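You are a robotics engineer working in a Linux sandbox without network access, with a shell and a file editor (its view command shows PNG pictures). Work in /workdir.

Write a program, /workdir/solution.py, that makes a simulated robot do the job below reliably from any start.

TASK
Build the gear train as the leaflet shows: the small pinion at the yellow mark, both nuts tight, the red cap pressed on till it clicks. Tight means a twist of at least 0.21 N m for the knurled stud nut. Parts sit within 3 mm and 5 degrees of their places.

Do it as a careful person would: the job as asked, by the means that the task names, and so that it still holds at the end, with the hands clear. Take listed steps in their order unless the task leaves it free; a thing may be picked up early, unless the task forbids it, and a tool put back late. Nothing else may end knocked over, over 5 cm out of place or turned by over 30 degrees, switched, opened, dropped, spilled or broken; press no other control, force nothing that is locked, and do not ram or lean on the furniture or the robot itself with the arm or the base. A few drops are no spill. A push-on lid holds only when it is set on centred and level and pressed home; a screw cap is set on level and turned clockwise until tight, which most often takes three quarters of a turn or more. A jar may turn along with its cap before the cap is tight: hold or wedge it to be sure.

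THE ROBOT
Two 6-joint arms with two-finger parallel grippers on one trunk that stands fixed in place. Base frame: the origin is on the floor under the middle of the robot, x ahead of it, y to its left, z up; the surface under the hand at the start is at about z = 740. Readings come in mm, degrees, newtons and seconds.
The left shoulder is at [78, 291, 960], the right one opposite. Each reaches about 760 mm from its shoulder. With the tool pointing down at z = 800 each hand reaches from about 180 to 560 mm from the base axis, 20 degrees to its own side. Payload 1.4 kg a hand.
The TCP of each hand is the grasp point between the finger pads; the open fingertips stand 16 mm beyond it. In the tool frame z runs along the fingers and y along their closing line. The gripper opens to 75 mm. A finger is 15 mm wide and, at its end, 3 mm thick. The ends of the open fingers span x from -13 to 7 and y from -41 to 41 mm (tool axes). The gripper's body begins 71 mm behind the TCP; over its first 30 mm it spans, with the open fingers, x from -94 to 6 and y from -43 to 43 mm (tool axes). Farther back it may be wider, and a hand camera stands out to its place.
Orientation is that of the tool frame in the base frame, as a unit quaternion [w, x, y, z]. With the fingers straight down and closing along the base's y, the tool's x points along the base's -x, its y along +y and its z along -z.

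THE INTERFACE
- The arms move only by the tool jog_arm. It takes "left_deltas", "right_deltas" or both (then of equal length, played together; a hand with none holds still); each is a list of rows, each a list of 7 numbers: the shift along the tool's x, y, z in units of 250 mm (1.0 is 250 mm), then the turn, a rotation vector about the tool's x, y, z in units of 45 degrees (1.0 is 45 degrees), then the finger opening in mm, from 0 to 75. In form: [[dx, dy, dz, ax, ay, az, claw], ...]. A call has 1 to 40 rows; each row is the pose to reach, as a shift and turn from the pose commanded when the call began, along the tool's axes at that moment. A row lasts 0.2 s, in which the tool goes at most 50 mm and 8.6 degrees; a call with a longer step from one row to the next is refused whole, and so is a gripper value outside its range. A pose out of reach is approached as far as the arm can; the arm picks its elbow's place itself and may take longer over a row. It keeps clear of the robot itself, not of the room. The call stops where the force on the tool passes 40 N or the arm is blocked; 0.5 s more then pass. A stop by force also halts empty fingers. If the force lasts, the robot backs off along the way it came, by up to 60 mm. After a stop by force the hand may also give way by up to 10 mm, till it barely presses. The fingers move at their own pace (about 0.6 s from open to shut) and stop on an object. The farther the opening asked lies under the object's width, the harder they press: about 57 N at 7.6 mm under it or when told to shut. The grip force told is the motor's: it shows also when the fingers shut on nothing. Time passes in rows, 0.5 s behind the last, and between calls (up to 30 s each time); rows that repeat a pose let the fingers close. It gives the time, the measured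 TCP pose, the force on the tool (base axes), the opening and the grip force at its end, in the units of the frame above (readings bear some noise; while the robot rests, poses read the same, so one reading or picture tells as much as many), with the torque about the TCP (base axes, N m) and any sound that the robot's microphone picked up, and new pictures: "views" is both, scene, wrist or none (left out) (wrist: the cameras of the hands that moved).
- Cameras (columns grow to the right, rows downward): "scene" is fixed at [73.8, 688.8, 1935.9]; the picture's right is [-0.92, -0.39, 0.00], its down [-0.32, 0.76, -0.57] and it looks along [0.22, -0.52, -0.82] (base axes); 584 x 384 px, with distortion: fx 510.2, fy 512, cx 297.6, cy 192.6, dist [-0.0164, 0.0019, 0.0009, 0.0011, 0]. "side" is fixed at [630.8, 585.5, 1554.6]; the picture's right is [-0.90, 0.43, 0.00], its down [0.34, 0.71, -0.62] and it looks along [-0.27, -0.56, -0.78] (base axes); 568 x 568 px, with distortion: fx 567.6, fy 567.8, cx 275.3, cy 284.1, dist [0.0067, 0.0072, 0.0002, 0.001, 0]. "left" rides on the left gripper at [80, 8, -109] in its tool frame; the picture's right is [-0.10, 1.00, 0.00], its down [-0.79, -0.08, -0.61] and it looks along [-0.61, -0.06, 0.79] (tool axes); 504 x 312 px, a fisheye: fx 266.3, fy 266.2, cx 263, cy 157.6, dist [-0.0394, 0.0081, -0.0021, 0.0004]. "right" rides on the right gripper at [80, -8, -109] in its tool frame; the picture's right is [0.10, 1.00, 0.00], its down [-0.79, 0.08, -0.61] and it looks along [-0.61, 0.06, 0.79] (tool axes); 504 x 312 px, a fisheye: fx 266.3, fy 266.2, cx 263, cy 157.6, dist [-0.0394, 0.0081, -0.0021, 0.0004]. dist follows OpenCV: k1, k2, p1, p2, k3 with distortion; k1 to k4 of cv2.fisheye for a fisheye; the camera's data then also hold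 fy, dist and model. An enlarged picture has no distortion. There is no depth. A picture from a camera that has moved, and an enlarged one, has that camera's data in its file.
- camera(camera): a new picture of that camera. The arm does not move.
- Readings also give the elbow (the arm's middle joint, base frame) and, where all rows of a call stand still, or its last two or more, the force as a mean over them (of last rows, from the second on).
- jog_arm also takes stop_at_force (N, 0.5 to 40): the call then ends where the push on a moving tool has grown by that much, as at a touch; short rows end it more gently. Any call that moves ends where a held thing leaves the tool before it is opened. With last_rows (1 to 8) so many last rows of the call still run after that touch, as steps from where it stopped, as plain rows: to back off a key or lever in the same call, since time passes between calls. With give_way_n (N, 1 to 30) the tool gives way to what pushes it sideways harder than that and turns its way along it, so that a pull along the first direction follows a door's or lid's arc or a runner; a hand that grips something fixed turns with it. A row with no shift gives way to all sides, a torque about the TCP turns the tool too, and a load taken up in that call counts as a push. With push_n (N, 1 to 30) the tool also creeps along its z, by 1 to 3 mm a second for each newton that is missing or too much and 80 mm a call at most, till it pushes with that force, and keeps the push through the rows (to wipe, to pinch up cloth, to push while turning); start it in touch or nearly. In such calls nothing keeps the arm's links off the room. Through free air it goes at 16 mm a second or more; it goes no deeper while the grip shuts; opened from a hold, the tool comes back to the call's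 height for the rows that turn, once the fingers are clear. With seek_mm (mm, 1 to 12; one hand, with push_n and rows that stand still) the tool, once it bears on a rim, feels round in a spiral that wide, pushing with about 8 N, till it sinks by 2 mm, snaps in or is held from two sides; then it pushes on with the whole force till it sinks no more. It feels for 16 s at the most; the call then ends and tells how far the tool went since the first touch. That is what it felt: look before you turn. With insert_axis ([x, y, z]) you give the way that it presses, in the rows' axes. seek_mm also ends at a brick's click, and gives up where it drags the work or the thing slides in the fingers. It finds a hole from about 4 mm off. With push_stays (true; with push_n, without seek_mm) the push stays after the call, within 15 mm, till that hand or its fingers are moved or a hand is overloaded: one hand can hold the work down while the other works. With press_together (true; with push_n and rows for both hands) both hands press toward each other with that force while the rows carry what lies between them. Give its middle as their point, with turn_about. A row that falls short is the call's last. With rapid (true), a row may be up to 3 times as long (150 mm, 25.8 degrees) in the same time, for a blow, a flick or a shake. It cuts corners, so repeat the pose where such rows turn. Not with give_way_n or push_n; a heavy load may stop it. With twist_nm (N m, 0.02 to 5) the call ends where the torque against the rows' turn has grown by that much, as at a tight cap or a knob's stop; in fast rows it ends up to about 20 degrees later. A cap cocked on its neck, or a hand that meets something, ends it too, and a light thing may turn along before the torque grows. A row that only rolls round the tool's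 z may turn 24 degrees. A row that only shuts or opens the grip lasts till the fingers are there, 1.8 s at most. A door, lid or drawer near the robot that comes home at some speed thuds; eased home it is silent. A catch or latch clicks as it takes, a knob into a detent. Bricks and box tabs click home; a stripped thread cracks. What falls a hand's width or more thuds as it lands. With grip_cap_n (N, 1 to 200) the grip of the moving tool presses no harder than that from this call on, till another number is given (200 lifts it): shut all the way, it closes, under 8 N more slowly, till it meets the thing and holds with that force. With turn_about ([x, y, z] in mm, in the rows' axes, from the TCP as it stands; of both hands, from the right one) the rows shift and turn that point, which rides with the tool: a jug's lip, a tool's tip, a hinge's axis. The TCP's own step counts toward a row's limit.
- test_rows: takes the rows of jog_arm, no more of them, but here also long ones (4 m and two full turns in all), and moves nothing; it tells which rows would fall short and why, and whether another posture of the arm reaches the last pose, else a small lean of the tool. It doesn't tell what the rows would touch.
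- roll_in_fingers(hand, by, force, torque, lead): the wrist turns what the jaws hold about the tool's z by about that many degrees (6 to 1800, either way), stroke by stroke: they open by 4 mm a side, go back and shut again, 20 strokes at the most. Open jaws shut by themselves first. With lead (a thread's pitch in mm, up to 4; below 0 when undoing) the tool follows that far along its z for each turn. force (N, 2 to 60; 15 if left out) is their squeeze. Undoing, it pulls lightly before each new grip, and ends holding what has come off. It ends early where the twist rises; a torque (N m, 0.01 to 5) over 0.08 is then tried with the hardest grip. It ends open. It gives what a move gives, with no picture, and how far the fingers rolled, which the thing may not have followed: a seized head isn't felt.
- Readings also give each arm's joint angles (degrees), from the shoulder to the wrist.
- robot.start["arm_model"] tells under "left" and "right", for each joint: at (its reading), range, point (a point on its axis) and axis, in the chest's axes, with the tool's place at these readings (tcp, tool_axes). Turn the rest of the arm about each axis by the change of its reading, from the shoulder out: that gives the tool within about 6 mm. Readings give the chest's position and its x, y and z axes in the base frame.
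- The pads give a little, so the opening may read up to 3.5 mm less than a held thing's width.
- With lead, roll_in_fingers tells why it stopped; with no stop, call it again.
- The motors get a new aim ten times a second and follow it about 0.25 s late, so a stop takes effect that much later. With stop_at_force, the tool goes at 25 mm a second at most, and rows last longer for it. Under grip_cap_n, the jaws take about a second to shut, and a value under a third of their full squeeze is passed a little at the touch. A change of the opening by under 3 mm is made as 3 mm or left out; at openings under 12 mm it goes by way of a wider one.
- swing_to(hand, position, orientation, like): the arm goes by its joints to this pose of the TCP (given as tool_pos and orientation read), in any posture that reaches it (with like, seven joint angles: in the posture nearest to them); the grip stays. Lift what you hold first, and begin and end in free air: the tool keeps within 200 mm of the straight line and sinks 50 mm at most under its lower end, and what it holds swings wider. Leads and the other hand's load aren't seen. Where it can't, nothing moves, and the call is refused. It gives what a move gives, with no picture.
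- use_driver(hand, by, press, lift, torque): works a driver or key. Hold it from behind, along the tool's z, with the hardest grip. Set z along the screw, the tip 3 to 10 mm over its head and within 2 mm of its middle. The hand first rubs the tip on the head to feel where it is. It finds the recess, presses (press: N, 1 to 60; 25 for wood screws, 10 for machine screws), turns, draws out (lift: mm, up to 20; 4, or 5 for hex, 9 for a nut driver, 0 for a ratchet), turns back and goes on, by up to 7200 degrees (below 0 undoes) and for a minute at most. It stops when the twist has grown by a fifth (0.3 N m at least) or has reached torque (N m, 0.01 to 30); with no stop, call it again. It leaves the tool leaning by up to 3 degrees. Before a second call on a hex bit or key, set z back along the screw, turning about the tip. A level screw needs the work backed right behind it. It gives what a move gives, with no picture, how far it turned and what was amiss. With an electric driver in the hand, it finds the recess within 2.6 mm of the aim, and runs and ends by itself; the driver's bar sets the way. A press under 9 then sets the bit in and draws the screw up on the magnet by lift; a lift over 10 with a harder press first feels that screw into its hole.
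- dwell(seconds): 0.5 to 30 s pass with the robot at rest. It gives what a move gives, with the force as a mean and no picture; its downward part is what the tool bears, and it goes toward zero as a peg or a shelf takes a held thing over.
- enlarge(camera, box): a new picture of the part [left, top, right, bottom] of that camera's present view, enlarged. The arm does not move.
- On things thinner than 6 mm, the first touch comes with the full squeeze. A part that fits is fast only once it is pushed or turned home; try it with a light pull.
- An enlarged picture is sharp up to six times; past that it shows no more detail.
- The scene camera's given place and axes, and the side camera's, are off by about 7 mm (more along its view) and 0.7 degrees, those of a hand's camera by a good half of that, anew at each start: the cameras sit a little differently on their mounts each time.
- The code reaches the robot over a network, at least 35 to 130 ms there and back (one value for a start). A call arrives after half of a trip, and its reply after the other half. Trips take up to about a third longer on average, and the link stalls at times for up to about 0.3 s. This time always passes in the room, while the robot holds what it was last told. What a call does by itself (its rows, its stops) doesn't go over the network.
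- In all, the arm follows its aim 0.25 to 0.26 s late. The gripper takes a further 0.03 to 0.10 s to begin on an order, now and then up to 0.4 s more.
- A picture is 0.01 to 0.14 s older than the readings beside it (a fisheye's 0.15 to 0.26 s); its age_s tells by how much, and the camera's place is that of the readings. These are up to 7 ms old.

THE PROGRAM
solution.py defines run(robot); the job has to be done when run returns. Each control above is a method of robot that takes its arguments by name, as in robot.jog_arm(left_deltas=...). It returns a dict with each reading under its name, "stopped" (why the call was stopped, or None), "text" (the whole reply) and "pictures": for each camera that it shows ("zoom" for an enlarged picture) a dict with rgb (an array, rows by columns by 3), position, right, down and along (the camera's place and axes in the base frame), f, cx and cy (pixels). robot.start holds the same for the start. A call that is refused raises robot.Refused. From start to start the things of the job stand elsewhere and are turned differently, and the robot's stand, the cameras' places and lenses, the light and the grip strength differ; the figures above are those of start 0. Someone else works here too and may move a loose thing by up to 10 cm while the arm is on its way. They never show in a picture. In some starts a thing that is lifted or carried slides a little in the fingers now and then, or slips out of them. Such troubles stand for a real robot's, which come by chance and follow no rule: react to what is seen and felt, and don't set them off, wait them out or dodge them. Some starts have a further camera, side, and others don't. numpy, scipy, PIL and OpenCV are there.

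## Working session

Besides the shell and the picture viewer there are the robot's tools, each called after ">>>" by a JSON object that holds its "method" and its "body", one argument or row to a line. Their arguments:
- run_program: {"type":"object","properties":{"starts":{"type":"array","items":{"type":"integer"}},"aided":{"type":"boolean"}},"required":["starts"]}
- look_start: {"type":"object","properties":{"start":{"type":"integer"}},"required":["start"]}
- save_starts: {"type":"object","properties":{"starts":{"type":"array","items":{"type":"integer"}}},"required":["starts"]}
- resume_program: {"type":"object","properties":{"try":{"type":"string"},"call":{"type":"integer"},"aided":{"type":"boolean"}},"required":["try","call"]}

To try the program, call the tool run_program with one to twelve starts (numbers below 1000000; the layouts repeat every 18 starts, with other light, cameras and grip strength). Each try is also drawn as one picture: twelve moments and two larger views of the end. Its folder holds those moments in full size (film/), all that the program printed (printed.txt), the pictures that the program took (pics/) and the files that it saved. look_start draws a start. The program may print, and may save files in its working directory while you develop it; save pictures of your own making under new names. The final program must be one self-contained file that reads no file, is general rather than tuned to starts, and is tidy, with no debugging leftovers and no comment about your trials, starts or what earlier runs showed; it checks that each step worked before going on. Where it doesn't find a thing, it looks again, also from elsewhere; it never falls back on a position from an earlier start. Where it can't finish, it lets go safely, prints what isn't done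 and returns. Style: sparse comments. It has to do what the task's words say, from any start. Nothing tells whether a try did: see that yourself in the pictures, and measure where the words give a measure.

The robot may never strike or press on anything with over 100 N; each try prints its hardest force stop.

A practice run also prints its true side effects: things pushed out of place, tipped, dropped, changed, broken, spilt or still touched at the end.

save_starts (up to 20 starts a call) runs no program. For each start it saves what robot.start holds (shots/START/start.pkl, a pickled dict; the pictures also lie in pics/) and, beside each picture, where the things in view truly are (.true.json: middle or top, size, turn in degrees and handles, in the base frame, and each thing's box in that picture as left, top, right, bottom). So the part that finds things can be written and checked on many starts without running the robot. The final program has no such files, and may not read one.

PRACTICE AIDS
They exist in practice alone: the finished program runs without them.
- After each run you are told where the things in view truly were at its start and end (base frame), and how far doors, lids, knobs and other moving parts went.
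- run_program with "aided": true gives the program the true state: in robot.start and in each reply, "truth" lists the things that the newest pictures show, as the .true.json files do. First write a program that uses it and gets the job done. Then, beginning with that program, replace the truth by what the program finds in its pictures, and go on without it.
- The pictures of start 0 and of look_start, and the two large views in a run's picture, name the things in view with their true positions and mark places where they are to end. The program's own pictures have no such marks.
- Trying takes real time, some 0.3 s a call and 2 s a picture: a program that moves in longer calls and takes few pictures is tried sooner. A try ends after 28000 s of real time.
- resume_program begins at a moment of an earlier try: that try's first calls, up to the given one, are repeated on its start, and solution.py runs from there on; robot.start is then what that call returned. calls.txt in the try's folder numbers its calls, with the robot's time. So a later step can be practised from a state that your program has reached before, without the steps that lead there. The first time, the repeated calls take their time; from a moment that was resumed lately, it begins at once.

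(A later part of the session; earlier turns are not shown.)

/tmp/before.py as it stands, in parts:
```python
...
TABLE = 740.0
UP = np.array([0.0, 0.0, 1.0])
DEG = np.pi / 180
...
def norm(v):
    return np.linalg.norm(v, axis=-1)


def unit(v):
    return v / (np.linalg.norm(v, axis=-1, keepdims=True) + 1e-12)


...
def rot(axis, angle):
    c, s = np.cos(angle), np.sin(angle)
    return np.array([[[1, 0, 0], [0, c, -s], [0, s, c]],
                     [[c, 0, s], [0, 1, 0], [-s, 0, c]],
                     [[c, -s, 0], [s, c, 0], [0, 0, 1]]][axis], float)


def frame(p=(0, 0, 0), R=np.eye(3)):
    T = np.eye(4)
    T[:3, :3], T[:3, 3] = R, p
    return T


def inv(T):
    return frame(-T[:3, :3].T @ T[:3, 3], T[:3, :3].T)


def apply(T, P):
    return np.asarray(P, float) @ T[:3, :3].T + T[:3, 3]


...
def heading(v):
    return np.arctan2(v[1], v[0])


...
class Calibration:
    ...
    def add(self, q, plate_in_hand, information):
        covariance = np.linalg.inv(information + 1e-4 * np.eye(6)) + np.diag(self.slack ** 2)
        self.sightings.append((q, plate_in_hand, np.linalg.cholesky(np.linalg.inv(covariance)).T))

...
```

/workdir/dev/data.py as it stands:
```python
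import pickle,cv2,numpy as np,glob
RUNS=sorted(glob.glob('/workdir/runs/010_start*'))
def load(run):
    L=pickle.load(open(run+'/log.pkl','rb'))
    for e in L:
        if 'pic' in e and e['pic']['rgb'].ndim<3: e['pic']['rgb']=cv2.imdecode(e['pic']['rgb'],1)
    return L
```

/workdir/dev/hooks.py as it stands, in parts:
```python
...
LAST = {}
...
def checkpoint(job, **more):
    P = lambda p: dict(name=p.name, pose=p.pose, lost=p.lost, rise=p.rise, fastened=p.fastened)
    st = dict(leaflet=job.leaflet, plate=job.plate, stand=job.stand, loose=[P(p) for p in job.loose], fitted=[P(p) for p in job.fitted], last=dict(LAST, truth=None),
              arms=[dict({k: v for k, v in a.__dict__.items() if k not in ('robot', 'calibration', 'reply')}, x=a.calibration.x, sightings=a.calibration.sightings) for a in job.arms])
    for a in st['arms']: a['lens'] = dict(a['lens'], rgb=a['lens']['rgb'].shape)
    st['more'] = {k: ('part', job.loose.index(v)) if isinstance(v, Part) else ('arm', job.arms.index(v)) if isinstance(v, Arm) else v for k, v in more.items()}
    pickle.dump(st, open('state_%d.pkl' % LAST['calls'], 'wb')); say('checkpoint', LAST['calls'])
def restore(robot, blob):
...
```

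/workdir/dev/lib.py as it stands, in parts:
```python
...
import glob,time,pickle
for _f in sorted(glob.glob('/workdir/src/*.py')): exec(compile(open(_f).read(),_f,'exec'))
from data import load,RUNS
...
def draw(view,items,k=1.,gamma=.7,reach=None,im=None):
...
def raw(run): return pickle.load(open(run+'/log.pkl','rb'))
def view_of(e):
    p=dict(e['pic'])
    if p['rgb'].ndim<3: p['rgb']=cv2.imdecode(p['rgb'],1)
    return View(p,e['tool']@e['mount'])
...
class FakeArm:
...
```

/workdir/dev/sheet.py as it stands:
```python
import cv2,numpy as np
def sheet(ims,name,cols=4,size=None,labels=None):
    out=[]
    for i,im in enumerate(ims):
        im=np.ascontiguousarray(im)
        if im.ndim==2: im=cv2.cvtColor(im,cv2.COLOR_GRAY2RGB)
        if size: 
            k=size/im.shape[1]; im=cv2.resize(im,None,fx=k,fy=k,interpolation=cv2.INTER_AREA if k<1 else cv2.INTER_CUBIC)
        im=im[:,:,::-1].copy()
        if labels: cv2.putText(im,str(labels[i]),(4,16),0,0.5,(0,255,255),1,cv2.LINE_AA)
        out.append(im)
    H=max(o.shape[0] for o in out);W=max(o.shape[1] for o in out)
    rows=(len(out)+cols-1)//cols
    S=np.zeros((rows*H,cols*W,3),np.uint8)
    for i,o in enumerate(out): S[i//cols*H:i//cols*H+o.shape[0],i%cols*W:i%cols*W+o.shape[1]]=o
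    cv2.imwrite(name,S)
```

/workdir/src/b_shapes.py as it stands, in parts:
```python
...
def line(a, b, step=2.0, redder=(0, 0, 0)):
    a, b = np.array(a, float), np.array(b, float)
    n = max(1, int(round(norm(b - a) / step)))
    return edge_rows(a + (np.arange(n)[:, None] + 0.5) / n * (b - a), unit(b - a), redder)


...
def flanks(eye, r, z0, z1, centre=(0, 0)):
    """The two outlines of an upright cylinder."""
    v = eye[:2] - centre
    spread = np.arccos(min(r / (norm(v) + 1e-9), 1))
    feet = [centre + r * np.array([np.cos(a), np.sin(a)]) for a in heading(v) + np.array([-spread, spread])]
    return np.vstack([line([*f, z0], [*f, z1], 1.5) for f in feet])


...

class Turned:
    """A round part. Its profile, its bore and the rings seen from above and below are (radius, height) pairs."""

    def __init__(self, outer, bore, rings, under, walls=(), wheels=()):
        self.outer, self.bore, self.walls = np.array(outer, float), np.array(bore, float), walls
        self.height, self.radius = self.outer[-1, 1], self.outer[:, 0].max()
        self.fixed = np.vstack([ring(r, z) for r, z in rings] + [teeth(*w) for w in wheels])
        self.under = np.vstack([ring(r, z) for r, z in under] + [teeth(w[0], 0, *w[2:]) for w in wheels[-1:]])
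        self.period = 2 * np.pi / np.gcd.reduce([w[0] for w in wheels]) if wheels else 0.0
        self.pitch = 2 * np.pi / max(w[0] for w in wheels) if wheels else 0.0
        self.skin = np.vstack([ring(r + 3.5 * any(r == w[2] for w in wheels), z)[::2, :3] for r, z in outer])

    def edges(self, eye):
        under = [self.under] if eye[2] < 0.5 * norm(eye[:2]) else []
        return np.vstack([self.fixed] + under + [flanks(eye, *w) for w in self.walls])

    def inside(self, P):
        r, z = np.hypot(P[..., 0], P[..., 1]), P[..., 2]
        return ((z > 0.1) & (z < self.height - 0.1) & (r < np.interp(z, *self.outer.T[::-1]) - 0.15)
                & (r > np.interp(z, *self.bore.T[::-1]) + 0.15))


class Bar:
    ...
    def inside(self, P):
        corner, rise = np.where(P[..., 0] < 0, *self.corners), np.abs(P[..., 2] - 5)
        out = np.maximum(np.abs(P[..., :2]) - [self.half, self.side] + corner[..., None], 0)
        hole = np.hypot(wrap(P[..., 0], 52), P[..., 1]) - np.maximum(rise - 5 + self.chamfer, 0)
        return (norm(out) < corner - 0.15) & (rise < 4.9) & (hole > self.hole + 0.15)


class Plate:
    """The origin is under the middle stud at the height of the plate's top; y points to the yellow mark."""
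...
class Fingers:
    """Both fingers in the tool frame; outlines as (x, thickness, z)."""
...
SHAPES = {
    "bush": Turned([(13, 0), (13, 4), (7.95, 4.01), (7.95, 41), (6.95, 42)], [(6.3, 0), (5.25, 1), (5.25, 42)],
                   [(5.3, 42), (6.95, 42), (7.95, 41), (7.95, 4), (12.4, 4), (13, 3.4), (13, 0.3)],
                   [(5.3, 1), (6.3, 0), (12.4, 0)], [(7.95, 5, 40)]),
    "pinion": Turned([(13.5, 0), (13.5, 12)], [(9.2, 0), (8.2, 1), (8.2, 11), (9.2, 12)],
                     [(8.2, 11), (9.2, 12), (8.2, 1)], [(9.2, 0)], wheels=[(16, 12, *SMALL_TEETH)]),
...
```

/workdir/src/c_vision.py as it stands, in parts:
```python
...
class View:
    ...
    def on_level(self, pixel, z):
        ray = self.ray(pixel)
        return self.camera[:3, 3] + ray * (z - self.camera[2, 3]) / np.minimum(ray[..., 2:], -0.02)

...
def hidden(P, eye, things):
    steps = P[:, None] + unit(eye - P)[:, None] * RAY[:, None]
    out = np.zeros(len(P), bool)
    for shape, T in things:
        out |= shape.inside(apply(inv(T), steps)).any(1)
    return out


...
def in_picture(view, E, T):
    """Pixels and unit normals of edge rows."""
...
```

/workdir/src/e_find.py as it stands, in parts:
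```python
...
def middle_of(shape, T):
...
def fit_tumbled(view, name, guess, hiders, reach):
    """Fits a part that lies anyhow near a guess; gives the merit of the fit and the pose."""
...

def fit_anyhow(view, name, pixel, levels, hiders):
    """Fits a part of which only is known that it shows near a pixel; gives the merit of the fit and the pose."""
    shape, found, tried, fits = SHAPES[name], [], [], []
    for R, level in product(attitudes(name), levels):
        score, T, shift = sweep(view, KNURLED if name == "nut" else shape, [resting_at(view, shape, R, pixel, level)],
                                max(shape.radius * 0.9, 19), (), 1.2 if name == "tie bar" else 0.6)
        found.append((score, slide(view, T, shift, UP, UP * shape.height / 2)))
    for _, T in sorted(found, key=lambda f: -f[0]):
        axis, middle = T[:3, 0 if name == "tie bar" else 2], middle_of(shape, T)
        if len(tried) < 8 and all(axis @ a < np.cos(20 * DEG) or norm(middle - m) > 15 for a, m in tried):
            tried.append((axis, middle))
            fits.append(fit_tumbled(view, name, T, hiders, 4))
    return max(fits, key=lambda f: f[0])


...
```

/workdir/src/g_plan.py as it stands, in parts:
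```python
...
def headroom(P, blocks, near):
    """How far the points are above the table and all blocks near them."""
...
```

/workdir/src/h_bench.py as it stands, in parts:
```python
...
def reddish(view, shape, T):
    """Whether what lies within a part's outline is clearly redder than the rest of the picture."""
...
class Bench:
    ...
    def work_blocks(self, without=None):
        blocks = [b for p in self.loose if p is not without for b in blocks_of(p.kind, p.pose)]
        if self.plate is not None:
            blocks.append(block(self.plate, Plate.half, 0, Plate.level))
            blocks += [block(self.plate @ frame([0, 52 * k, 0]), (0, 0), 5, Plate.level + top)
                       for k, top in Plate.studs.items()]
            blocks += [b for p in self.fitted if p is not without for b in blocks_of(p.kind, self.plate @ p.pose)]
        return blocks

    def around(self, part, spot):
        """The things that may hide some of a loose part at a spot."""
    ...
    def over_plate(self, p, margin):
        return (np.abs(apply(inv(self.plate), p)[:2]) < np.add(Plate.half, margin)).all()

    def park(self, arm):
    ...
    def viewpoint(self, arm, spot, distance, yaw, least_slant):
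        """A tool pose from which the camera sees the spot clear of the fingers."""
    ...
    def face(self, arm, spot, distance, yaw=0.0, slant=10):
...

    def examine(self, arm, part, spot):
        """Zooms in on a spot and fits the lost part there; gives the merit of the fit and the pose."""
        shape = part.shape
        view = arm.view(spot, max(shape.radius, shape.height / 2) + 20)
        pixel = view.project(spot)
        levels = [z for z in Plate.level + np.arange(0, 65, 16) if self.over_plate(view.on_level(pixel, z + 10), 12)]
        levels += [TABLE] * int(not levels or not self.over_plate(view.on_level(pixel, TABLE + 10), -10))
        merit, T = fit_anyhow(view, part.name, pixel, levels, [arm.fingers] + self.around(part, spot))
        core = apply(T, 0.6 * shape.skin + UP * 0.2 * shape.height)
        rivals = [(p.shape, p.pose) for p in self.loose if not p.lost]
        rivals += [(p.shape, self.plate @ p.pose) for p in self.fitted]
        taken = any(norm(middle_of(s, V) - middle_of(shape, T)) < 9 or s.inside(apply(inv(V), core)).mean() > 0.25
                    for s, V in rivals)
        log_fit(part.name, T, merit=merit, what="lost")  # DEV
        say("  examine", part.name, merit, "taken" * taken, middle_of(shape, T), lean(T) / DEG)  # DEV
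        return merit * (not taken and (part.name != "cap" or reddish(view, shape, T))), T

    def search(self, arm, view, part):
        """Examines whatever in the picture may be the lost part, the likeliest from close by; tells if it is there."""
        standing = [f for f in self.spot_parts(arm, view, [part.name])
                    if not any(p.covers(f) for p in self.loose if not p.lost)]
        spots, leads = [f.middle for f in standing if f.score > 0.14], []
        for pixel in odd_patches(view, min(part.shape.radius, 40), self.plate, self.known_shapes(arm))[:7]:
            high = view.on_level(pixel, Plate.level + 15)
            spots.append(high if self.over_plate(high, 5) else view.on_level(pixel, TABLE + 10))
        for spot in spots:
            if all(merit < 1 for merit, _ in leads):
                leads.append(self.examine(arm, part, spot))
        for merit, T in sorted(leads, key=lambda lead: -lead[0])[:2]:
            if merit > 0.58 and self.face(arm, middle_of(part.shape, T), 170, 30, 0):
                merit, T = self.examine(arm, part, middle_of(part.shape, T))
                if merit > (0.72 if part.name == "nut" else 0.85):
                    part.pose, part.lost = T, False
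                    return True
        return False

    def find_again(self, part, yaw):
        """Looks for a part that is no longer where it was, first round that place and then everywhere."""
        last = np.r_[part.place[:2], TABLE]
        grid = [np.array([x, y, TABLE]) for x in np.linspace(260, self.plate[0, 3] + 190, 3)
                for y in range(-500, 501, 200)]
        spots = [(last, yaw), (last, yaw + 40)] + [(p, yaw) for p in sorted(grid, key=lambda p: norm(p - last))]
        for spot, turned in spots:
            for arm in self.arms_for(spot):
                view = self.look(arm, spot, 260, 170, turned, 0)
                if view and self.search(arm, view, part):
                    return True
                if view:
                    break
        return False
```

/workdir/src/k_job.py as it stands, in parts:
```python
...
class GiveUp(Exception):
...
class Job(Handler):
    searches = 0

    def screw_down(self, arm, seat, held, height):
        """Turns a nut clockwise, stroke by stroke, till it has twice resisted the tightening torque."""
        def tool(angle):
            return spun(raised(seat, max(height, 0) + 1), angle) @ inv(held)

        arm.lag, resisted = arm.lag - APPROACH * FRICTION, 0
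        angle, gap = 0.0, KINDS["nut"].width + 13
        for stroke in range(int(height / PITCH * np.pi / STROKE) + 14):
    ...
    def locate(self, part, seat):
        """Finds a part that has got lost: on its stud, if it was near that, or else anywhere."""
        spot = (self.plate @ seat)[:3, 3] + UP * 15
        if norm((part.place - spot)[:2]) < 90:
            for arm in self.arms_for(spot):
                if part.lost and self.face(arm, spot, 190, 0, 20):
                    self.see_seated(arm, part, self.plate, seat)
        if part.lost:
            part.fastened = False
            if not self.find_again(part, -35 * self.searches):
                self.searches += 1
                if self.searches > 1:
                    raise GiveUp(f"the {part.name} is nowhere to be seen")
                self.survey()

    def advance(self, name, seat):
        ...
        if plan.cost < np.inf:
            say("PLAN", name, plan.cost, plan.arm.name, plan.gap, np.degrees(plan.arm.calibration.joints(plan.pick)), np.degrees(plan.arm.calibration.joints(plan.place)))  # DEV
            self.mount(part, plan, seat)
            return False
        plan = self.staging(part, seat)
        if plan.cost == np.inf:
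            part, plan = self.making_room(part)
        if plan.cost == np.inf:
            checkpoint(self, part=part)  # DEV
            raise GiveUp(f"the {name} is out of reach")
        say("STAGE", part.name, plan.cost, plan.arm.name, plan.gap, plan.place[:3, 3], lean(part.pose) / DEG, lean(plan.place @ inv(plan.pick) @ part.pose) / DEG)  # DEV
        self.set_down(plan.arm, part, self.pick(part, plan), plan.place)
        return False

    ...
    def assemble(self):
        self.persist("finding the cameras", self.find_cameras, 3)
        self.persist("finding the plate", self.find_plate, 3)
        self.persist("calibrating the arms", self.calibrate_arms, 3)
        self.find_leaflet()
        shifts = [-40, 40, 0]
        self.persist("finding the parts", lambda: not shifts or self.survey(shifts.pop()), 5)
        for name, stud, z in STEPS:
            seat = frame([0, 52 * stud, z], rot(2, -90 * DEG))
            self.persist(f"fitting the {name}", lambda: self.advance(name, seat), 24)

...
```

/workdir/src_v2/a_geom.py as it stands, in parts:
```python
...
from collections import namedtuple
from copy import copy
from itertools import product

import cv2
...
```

View /workdir/pics/a.png

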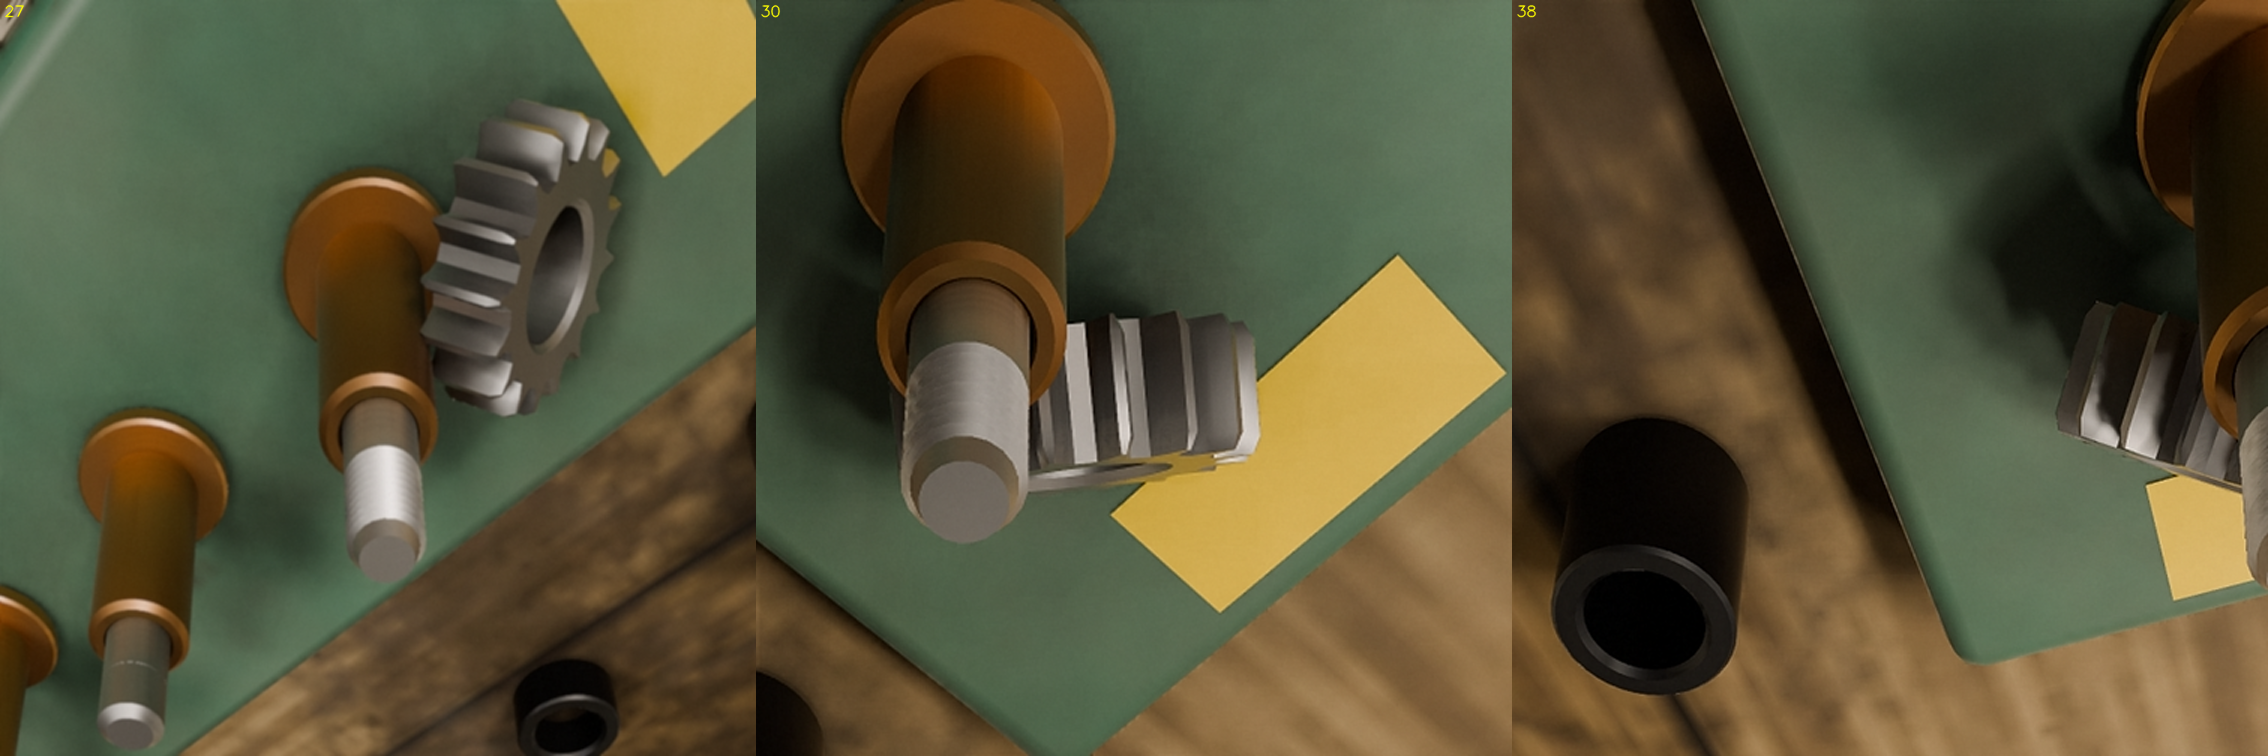

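```bash
cd /workdir; cp -r src src_v3; cat > /tmp/sub.py <<'E'
def sub(f, *pairs):
    p='/workdir/src/'+f+'.py'; s=open(p).read()
    for old,new in zip(pairs[::2],pairs[1::2]):
        assert s.count(old)==1,(f,old,s.count(old))
        s=s.replace(old,new)
    open(p,'w').write(s)
E
cp /tmp/sub.py dev/sub.py; cd dev; python - <<'E'
from sub import sub
sub('b_shapes',
'''class Turned:
''','''def ribs(count, z, root, root_half, tip, _):
    """The lands and the roots of a wheel's teeth, as they show from the side."""
    return [np.vstack([line([*foot, z - 10.5], [*foot, z - 1.5], 2.2) for k in range(count) for s in (-1, 1)
                       for foot in [rot(2, 2 * np.pi * k / count)[:2, :2] @ [r, s * half]]])
            for r, half in ((tip + 1.2, 0.55), (root, root_half))]


class Turned:
''',
'''        self.period = 2 *''','''        self.ribs = [(E, facing) for w in wheels for E, facing in zip(ribs(*w), (0.1, 0.8))]
        self.period = 2 *''',
'''        under = [self.under] if eye[2] < 0.5 * norm(eye[:2]) else []
        return np.vstack([self.fixed] + under + [flanks(eye, *w) for w in self.walls])
''','''        rows = [self.fixed] + [flanks(eye, *w) for w in self.walls]
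        if eye[2] < 0.5 * norm(eye[:2]):
            rows += [self.under] + [E[unit(E[:, :2]) @ unit(eye)[:2] > facing] for E, facing in self.ribs]
        return np.vstack(rows)
''')
sub('e_find',
'''def fit_anyhow(view, name, pixel, levels, hiders):
''','''def fit_anyhow(view, name, pixel, levels, hiders, possible):
''',
'''    shape, found, tried, fits = SHAPES[name], [], [], []
''','''    shape, found, tried, fits = SHAPES[name], [], [], []
''',
'''        if len(tried) < 8 and all(axis @ a < np.cos(20 * DEG) or norm(middle - m) > 15 for a, m in tried):
            tried.append((axis, middle))
            fits.append(fit_tumbled(view, name, T, hiders, 4))
    return max(fits, key=lambda f: f[0])
''','''        new = len(tried) < 8 and all(axis @ a < np.cos(20 * DEG) or norm(middle - m) > 15 for a, m in tried)
        if new and possible(T, 16):
            tried.append((axis, middle))
            fits.append(fit_tumbled(view, name, T, hiders, 4))
    return max((f for f in fits if possible(f[1], 8)), key=lambda f: f[0], default=(0.0, found[0][1]))
''')
sub('h_bench',
'''    def examine(self, arm, part, spot):
''','''    def may_lie(self, shape, T, slack):
        """Whether a part could lie at a pose: neither afloat, nor sunk in, nor where another one is."""
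        skin, core = apply(T, shape.skin), apply(T, 0.6 * shape.skin + UP * 0.2 * shape.height)
        floor = np.where(self.over_plate(skin, -slack), Plate.level, TABLE)
        others = [(p.shape, p.pose) for p in self.loose if not p.lost]
        others += [(p.shape, self.plate @ p.pose) for p in self.fitted]
        return ((skin[:, 2] > floor - slack).all() and headroom(skin, self.work_blocks(), 4) < slack
                and all(norm(middle_of(s, V) - middle_of(shape, T)) > 9 and s.inside(apply(inv(V), core)).mean() < 0.25
                        for s, V in others))

    def examine(self, arm, part, spot):
''',
'''        merit, T = fit_anyhow(view, part.name, pixel, levels, [arm.fingers] + self.around(part, spot))
        core = apply(T, 0.6 * shape.skin + UP * 0.2 * shape.height)
        rivals = [(p.shape, p.pose) for p in self.loose if not p.lost]
        rivals += [(p.shape, self.plate @ p.pose) for p in self.fitted]
        taken = any(norm(middle_of(s, V) - middle_of(shape, T)) < 9 or s.inside(apply(inv(V), core)).mean() > 0.25
                    for s, V in rivals)
''','''        hiders = [arm.fingers] + self.around(part, spot)
        merit, T = fit_anyhow(view, part.name, pixel, levels, hiders, partial(self.may_lie, shape))
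''',
'''merit, "taken" * taken, middle_of''','''merit, middle_of''',
'''        return merit * (not taken and (part.name != "cap" or reddish(view, shape, T))), T
''','''        return merit * (part.name != "cap" or reddish(view, shape, T)), T

    def clear_views(self, arm, part, T, yaw):
        """Arms and yaws for a close look at a part, those from which least of it is hidden first."""
        spot, options = middle_of(part.shape, T), []
        for other, turned in product((arm, self.arms[arm is self.arms[0]]), yaw + np.array([30, -30, 70, -70])):
            V = self.viewpoint(other, spot, 170, turned, 0)
            if V is not None:
                share = hidden(apply(T, part.shape.skin), (V @ other.mount)[:3, 3], self.around(part, spot)).mean()
                options.append((share + 0.02 * len(options), other, turned))
        return [option[1:] for option in sorted(options, key=lambda option: option[0])]
''',
'''    def search(self, arm, view, part):
''','''    def search(self, arm, view, part, yaw):
''',
'''            if merit > 0.58 and self.face(arm, middle_of(part.shape, T), 170, 30, 0):
                merit, T = self.examine(arm, part, middle_of(part.shape, T))
                if merit > (0.72 if part.name == "nut" else 0.85):
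                    part.pose, part.lost = T, False
                    return True
''','''            for other, turned in self.clear_views(arm, part, T, yaw)[:2]:
                if merit > 0.58 and self.face(other, middle_of(part.shape, T), 170, turned, 0):
                    merit, T = self.examine(other, part, middle_of(part.shape, T))
                    if merit > (0.72 if part.name == "nut" else 0.85):
                        part.pose, part.lost = T, False
                        return True
''',
'''self.search(arm, view, part):
''','''self.search(arm, view, part, yaw):
''',
'''(np.abs(apply(inv(self.plate), p)[:2]) < np.add(Plate.half, margin)).all()
''','''(np.abs(apply(inv(self.plate), p)[..., :2]) < np.add(Plate.half, margin)).all(-1)
''',
'''        blocks = [b for p in self.loose if p is not without for b in''','''        blocks = [b for p in self.loose if p is not without for b in''')
sub('a_geom','from copy import copy\n','from copy import copy\nfrom functools import partial\n')
sub('k_job',
'''    searches = 0
''','''    searches = dead_ends = 0
''',
'''self.find_again(part, -35 * self.searches):''','''self.find_again(part, 40 * (self.dead_ends - self.searches)):''',
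'''            checkpoint(self, part=part)  # DEV
            raise GiveUp(f"the {name} is out of reach")
''','''            checkpoint(self, part=part)  # DEV
            part.lost, self.dead_ends = True, self.dead_ends + 1
            raise (GiveUp if self.dead_ends > 2 else Setback)(f"there is no way to take the {name}")
''',
'''            seat = frame([0, 52 * stud, z], rot(2, -90 * DEG))
''','''            seat, self.searches, self.dead_ends = frame([0, 52 * stud, z], rot(2, -90 * DEG)), 0, 0
''')
E
cat > t59.py <<'E'
from lib import *
import base64
exec(open('/workdir/dev/hooks.py').read().split('def restore')[1].split('def log_start')[0].join(['def restore','']));LAST={}
def load_job(run,n):
    class R: start={}
    return restore(R,base64.b64encode(open('/workdir/runs/%s/state_%d.pkl'%(run,n),'rb').read()))
if __name__=='__main__':
    run=sys.argv[1];b,m=load_job(run,int(sys.argv[2]));part=m['part'];part.lost=True
    Z={e['n']:e for e in raw('/workdir/runs/'+run) if e['kind']=='zoom'};ims=[];ns=[int(a) for a in sys.argv[3:]]
    for n in ns:
        e=Z[n];v=view_of(e);spot=v.on_level(v.size/2,Plate.level+15);t0=time.time()
        if not b.over_plate(spot,5): spot=v.on_level(v.size/2,TABLE+10)
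        merit,T=b.examine(FakeArm(e,[e]),part,spot)
        print(n,'%.2f'%merit,apply(inv(b.plate),middle_of(part.shape,T)),T[:3,2],'%.1fs'%(time.time()-t0))
        ims.append(draw(v,[(part.shape,T,[(Fingers(e['opening']),e['tool'])]+b.around(part,spot))],1.25))
    sheet(ims,'/workdir/pics/a.png',3,labels=ns)
E
python t59.py 032_start196 52 27 30 33 38 41 47 34 40 44
```

```text
27 0.47 [-8.86 60.09 72.96] [ 0.83 -0.02  0.56] 2.3s
30 0.44 [-4.42 51.41 39.78] [ 0.72 -0.7   0.  ] 2.4s
33 0.45 [-6.92 40.78 71.44] [-0.65  0.52  0.55] 1.9s
38 0.40 [ 60.73  81.73 -12.25] [-0.92 -0.38 -0.03] 2.4s
41 0.54 [ 2.02 65.04 16.96] [-0.97  0.23 -0.  ] 1.9s
47 0.50 [-0.88 60.25 16.96] [ 0.96 -0.28 -0.  ] 2.3s
34 0.38 [ 94.5   91.15 -10.23] [-0.31 -0.02  0.95] 2.1s
40 0.26 [225.45 135.59  -7.51] [ 0.24 -0.13  0.96] 1.2s
44 0.56 [-57.19 206.03 -12.7 ] [0.15 0.71 0.69] 1.5s
```

View /workdir/pics/a.png

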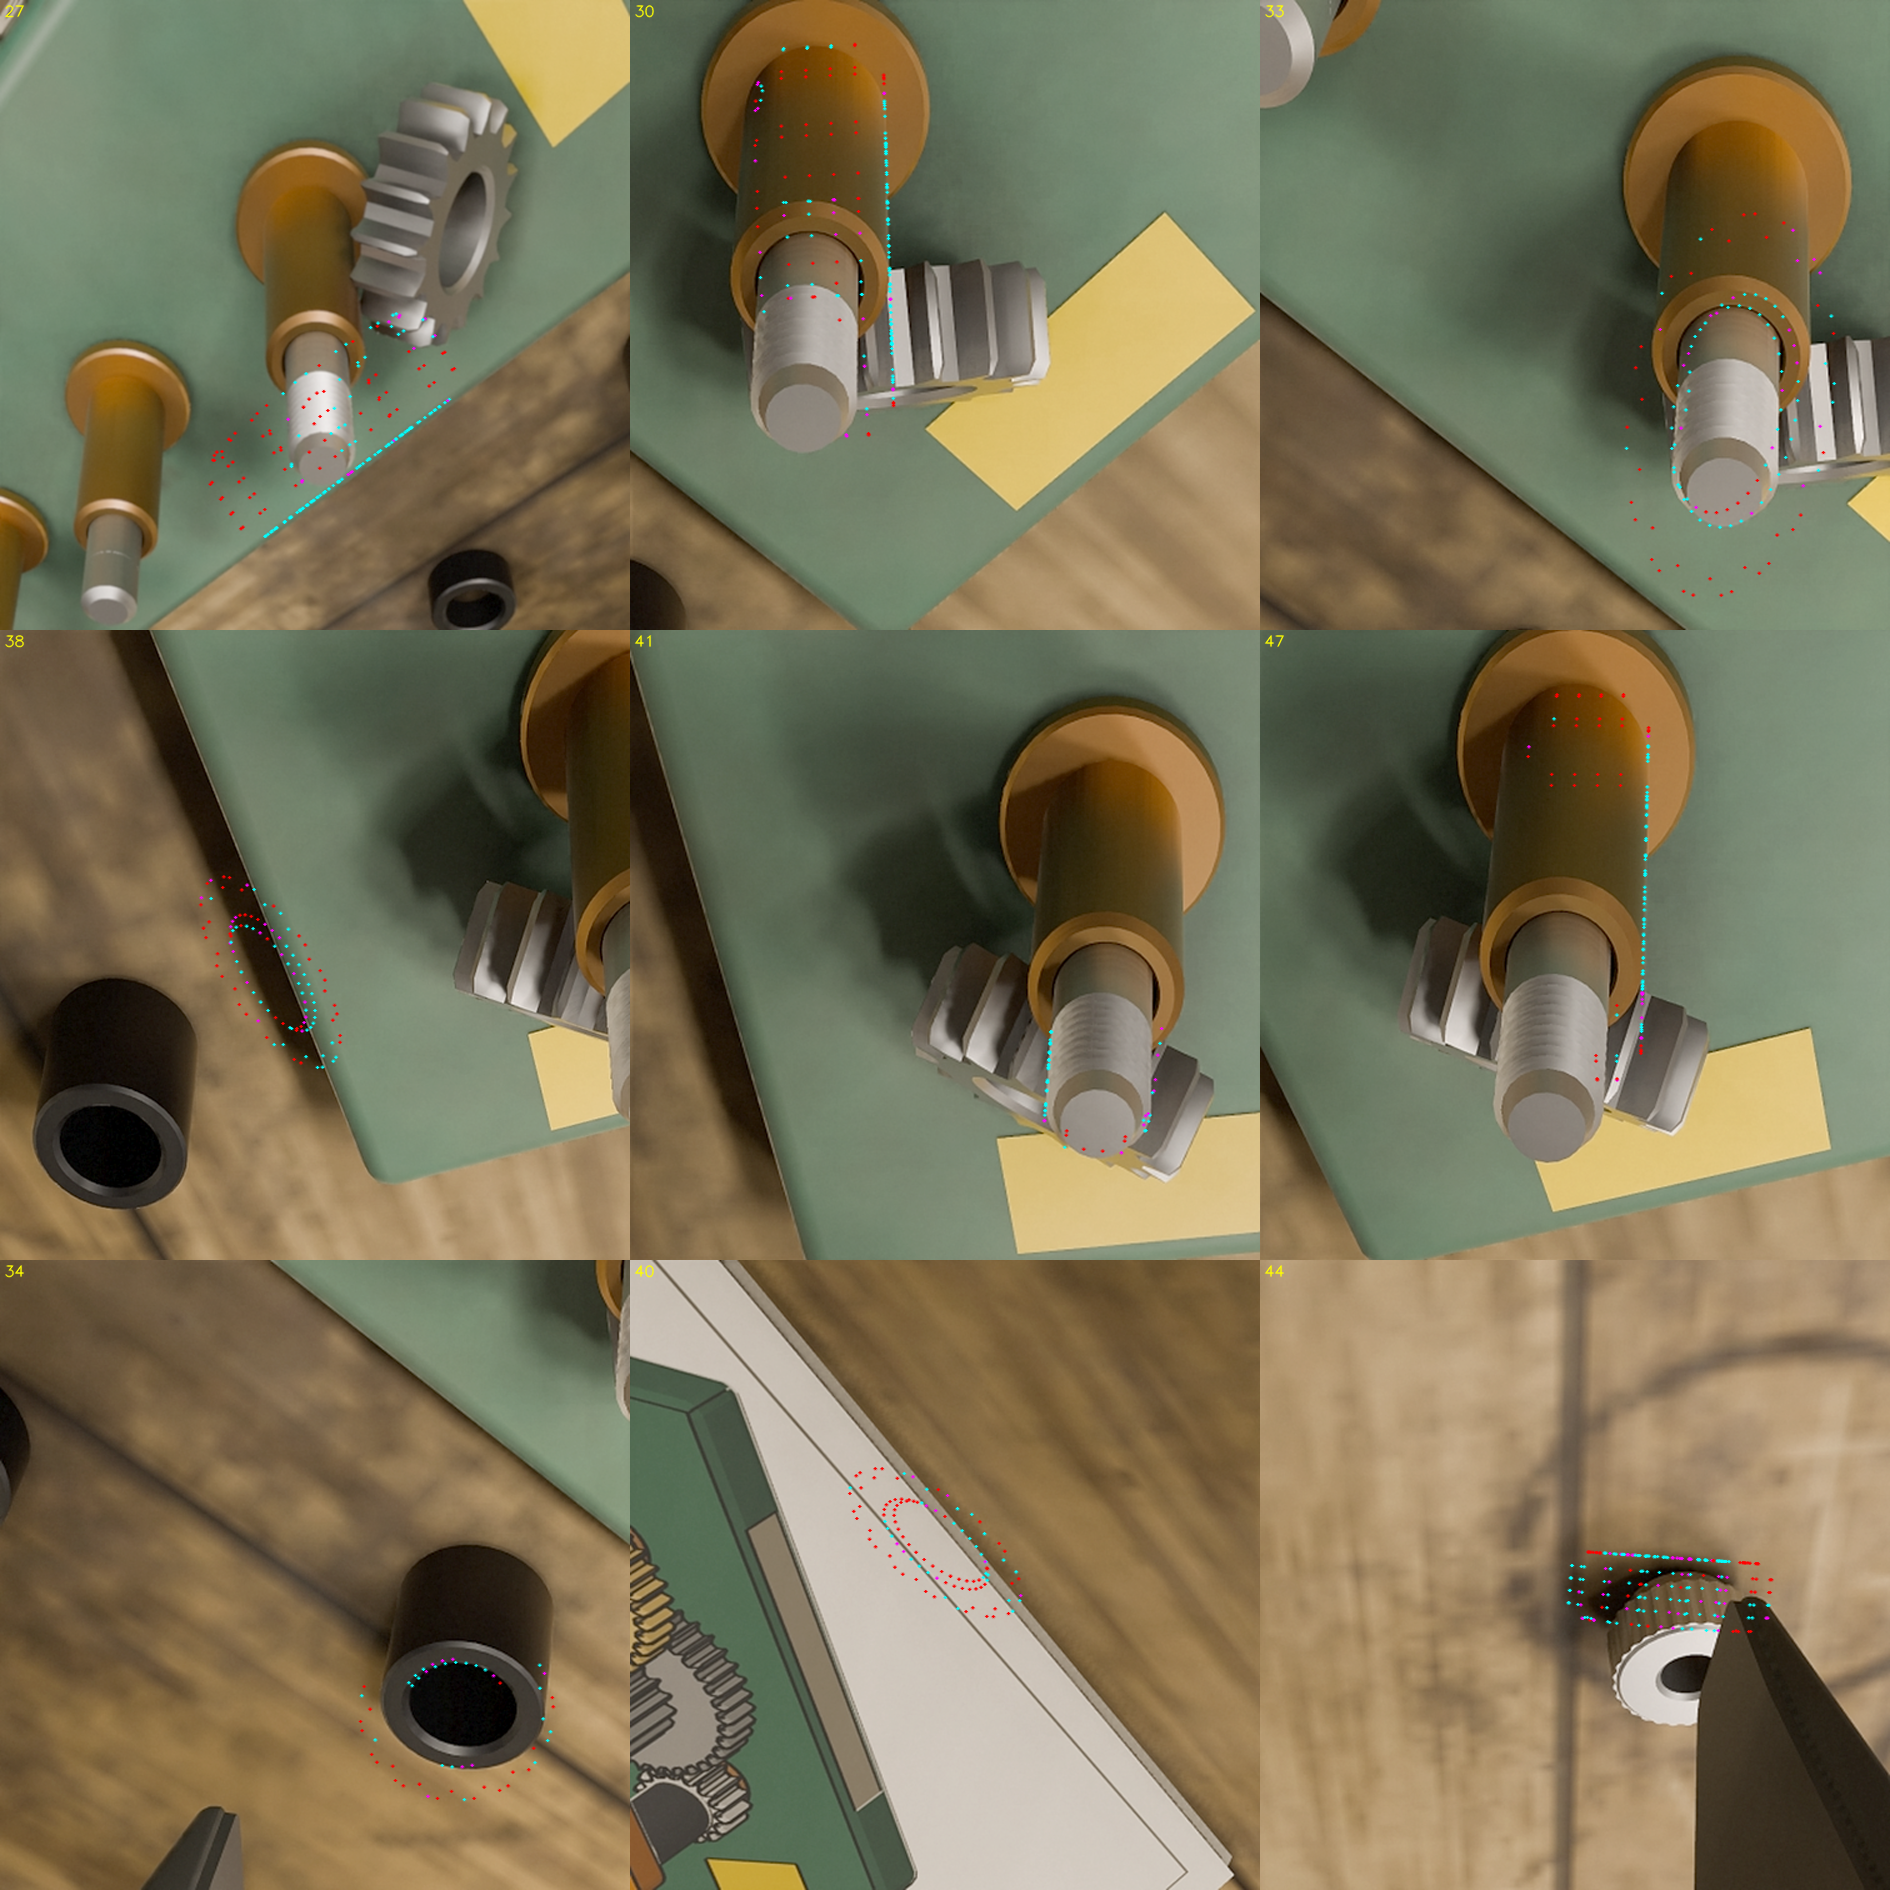

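```bash
cd /workdir; ls dev | tr '\n' ' '; grep -l "fit_anyhow\|examine" dev/*.py; for r in runs/*; do n=$(grep -c "examine" $r/trace.txt 2>/dev/null); [ "${n:-0}" -gt 0 ] && echo -n "$r:$n "; done; echo; nproc; cat dev/t56.py 2>/dev/null
```

```text
ba.py ba0.py base.py cal.pkl cal0.py cal1.py data.py det0.pkl det1.pkl ex2.py ex3.py ex4.py ex5.py ex6.py ex7.py final_v1.py fing.pkl fit0.py hooks.py kin.py lib.py mount.pkl obs.pkl parts.pkl plates2.pkl sheet.py show.py sub.py sweeps.pkl t1.py t10.py t11.py t12.py t13.py t14.py t15.py t16.py t17.py t2.py t20.py t21.py t22.py t23.py t24.py t3.py t30.py t31.py t32.py t33.py t34.py t4.py t40.py t41.py t42.py t43.py t44.py t45.py t46.py t47.py t48.py t49.py t5.py t50.py t51.py t52.py t53.py t54.py t55.py t56.py t57.py t58.py t59.py t6.py t7.py t8.py t9.py x1.py x2.py x3.py x4.py x5.py x6.py x7.py x8.py x9.py dev/final_v1.py
dev/t52.py
dev/t54.py
dev/t55.py
dev/t56.py
dev/t59.py
runs/024_start13:29 runs/024_start5:41 runs/025_start154:2 runs/025_start156:2 runs/025_start157:34 runs/028_start182:18 runs/028_start183:2 runs/028_start186:2 runs/028_start187:9 runs/028_start189:17 runs/028_start191:2 runs/032_start196:17 
2
from t51 import *
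U=[(e,f) for r in runs(20)+runs(22) for e in raw(r) if e['kind']=='zoom' for f in e['fits'] if f[0]=='cap' and f[2]['what'] in('loose','held')]
U=[(view_of(e),f[1],[(Fingers(e['opening']),e['tool'])],f[2]['what']) for e,f in U]
def cap(rb,rk,zk,rf,rc,ri,rt=9.1,rtop=7.07):
    return Turned([(rf,0),(rb,rb-rf),(rb,zk),(rk,zk+.01),(rk,13.5),(rt,14),(rtop,16)],[(rc,0),(ri,1),(ri,12),(-1,12.01)],[(rtop,16),(rt,14),(rb,rb-rf+.1)],[(ri,1),(rc,0),(rf,0)],[(rk,zk+.5,13)])
old=SHAPES['cap']
for nm,sh in [('old',old)]+[(a,cap(*a)) for a in [(8.8,9.4,4,8.2,6.3,5.1),(9,9.4,4,8.4,6.3,5.2),(9,9.4,4,8.4,6.5,5.3),(9.1,9.4,4,8.5,6.4,5.3),(8.7,9.2,4,8.2,6.2,5.1)]]:
    SHAPES['cap']=sh;s={'loose':[],'held':[]};dz=[]
    for v,T,h,w in U:
        f=Fit([v],sh,T,[.7,.7,.01,4,4,2.5],[1.2,.8,.5,.5],h);s[w].append(f.support);dz.append(f.pose[2,3]-T[2,3])
    o=[]
    for i in (20,10):
      r,d,Z=D[i]
      for z in Z[1:]:
        v=view_of(z);u=v.project(d['centre']);m,T=fit_anyhow(v,'cap',u,[762 if i==20 else 740],[]);o.append('%.2f l%d'%(m,lean(T)/DEG))
    print(nm,'%.2f %.2f dz %.2f'%(np.mean(s['loose']),np.mean(s['held']),np.mean(dz)),o)
```

```bash
cd /workdir/dev; python - <<'E'
from sub import sub
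sub('c_vision',
'''def sweep(view, shape, poses, reach, hiders=(), grain=0.45):
    """The best of the poses, each slid across the picture by up to reach; gives its score, pose and pixel shift."""
''','''def spread_out(u, spacing):
    """Weights under which edges count by their length in the picture, however many points fall on them."""
    return 1 / (np.abs(u[:, None] - u).max(-1) < spacing).sum(1)


def sweep(view, shape, poses, reach, hiders=(), grain=0.45, even=False):
    """The best of the poses, each slid across the picture by up to reach; gives its score, pose and pixel shift."""
''',
'''        for (x, y), k in zip(np.rint(u / shrink).astype(int), np.rint(heading(n.T) / np.pi * 8).astype(int) % 8):
            total += maps[k, y:y + 2 * r + 1, x:x + 2 * r + 1]
''','''        for (x, y), k in zip(np.rint(u / shrink).astype(int), np.rint(heading(n.T) / np.pi * 8).astype(int) % 8):
            total += maps[k, y:y + 2 * r + 1, x:x + 2 * r + 1]
''')
sub('c_vision',
'''def spread_out(u, spacing):
    """Weights under which edges count by their length in the picture, however many points fall on them."""
    return 1 / (np.abs(u[:, None] - u).max(-1) < spacing).sum(1)


def sweep(view, shape, poses, reach, hiders=(), grain=0.45, even=False):
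    """The best of the poses, each slid across the picture by up to reach; gives its score, pose and pixel shift."""
''','''def sweep(view, shape, poses, reach, hiders=(), grain=0.45, spacing=0.0):
    """The best of the poses, each slid across the picture by up to reach; gives its score, pose and pixel shift.

    Points that lie closer in the picture than the spacing count as one.
    """
''',
'''        u, n = in_picture(view, E, T)
        total =''','''        u, n = in_picture(view, E, T)
        if spacing:
            keep = np.unique(np.rint(u / (spacing * scale)) @ [1, 1e4], return_index=True)[1]
            u, n = u[keep], n[keep]
        total =''',
'''total[y, x] / (len(E) + 20)''','''total[y, x] / (len(u) + 20)''')
sub('e_find',
'''(), 1.2 if name == "tie bar" else 0.6)''','''(), 1.2 if name == "tie bar" else 0.6, 1.5)''',
'''    _, T, shift = sweep(view, shape, poses, reach, hiders)
''','''    _, T, shift = sweep(view, shape, poses, reach, hiders, spacing=1.2)
''')
E
python t59.py 032_start196 52 27 30 33 38 41 47 34 40 44
```

```text
27 0.35 [ 0.73 50.02 34.32] [-0.66 -0.74  0.13] 1.9s
30 0.80 [ 5.99 71.45 16.79] [0.57 0.65 0.5 ] 1.7s
33 0.55 [ 3.92 58.06 29.2 ] [0.78 0.45 0.43] 1.7s
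38 0.39 [59.51 61.04 17.14] [-0.85 -0.52  0.  ] 2.5s
41 0.52 [-3.79 25.52 68.12] [-0.14 -0.46  0.88] 1.7s
47 0.45 [ 5.53 55.42 43.05] [-0.9  -0.03  0.43] 1.7s
34 0.38 [19.01 48.96 84.52] [-0.2  -0.69  0.69] 2.0s
40 0.26 [225.45 135.59  -7.51] [ 0.24 -0.13  0.96] 1.0s
44 0.43 [-43.79 189.09  -5.  ] [-0.98  0.2  -0.  ] 1.3s
```

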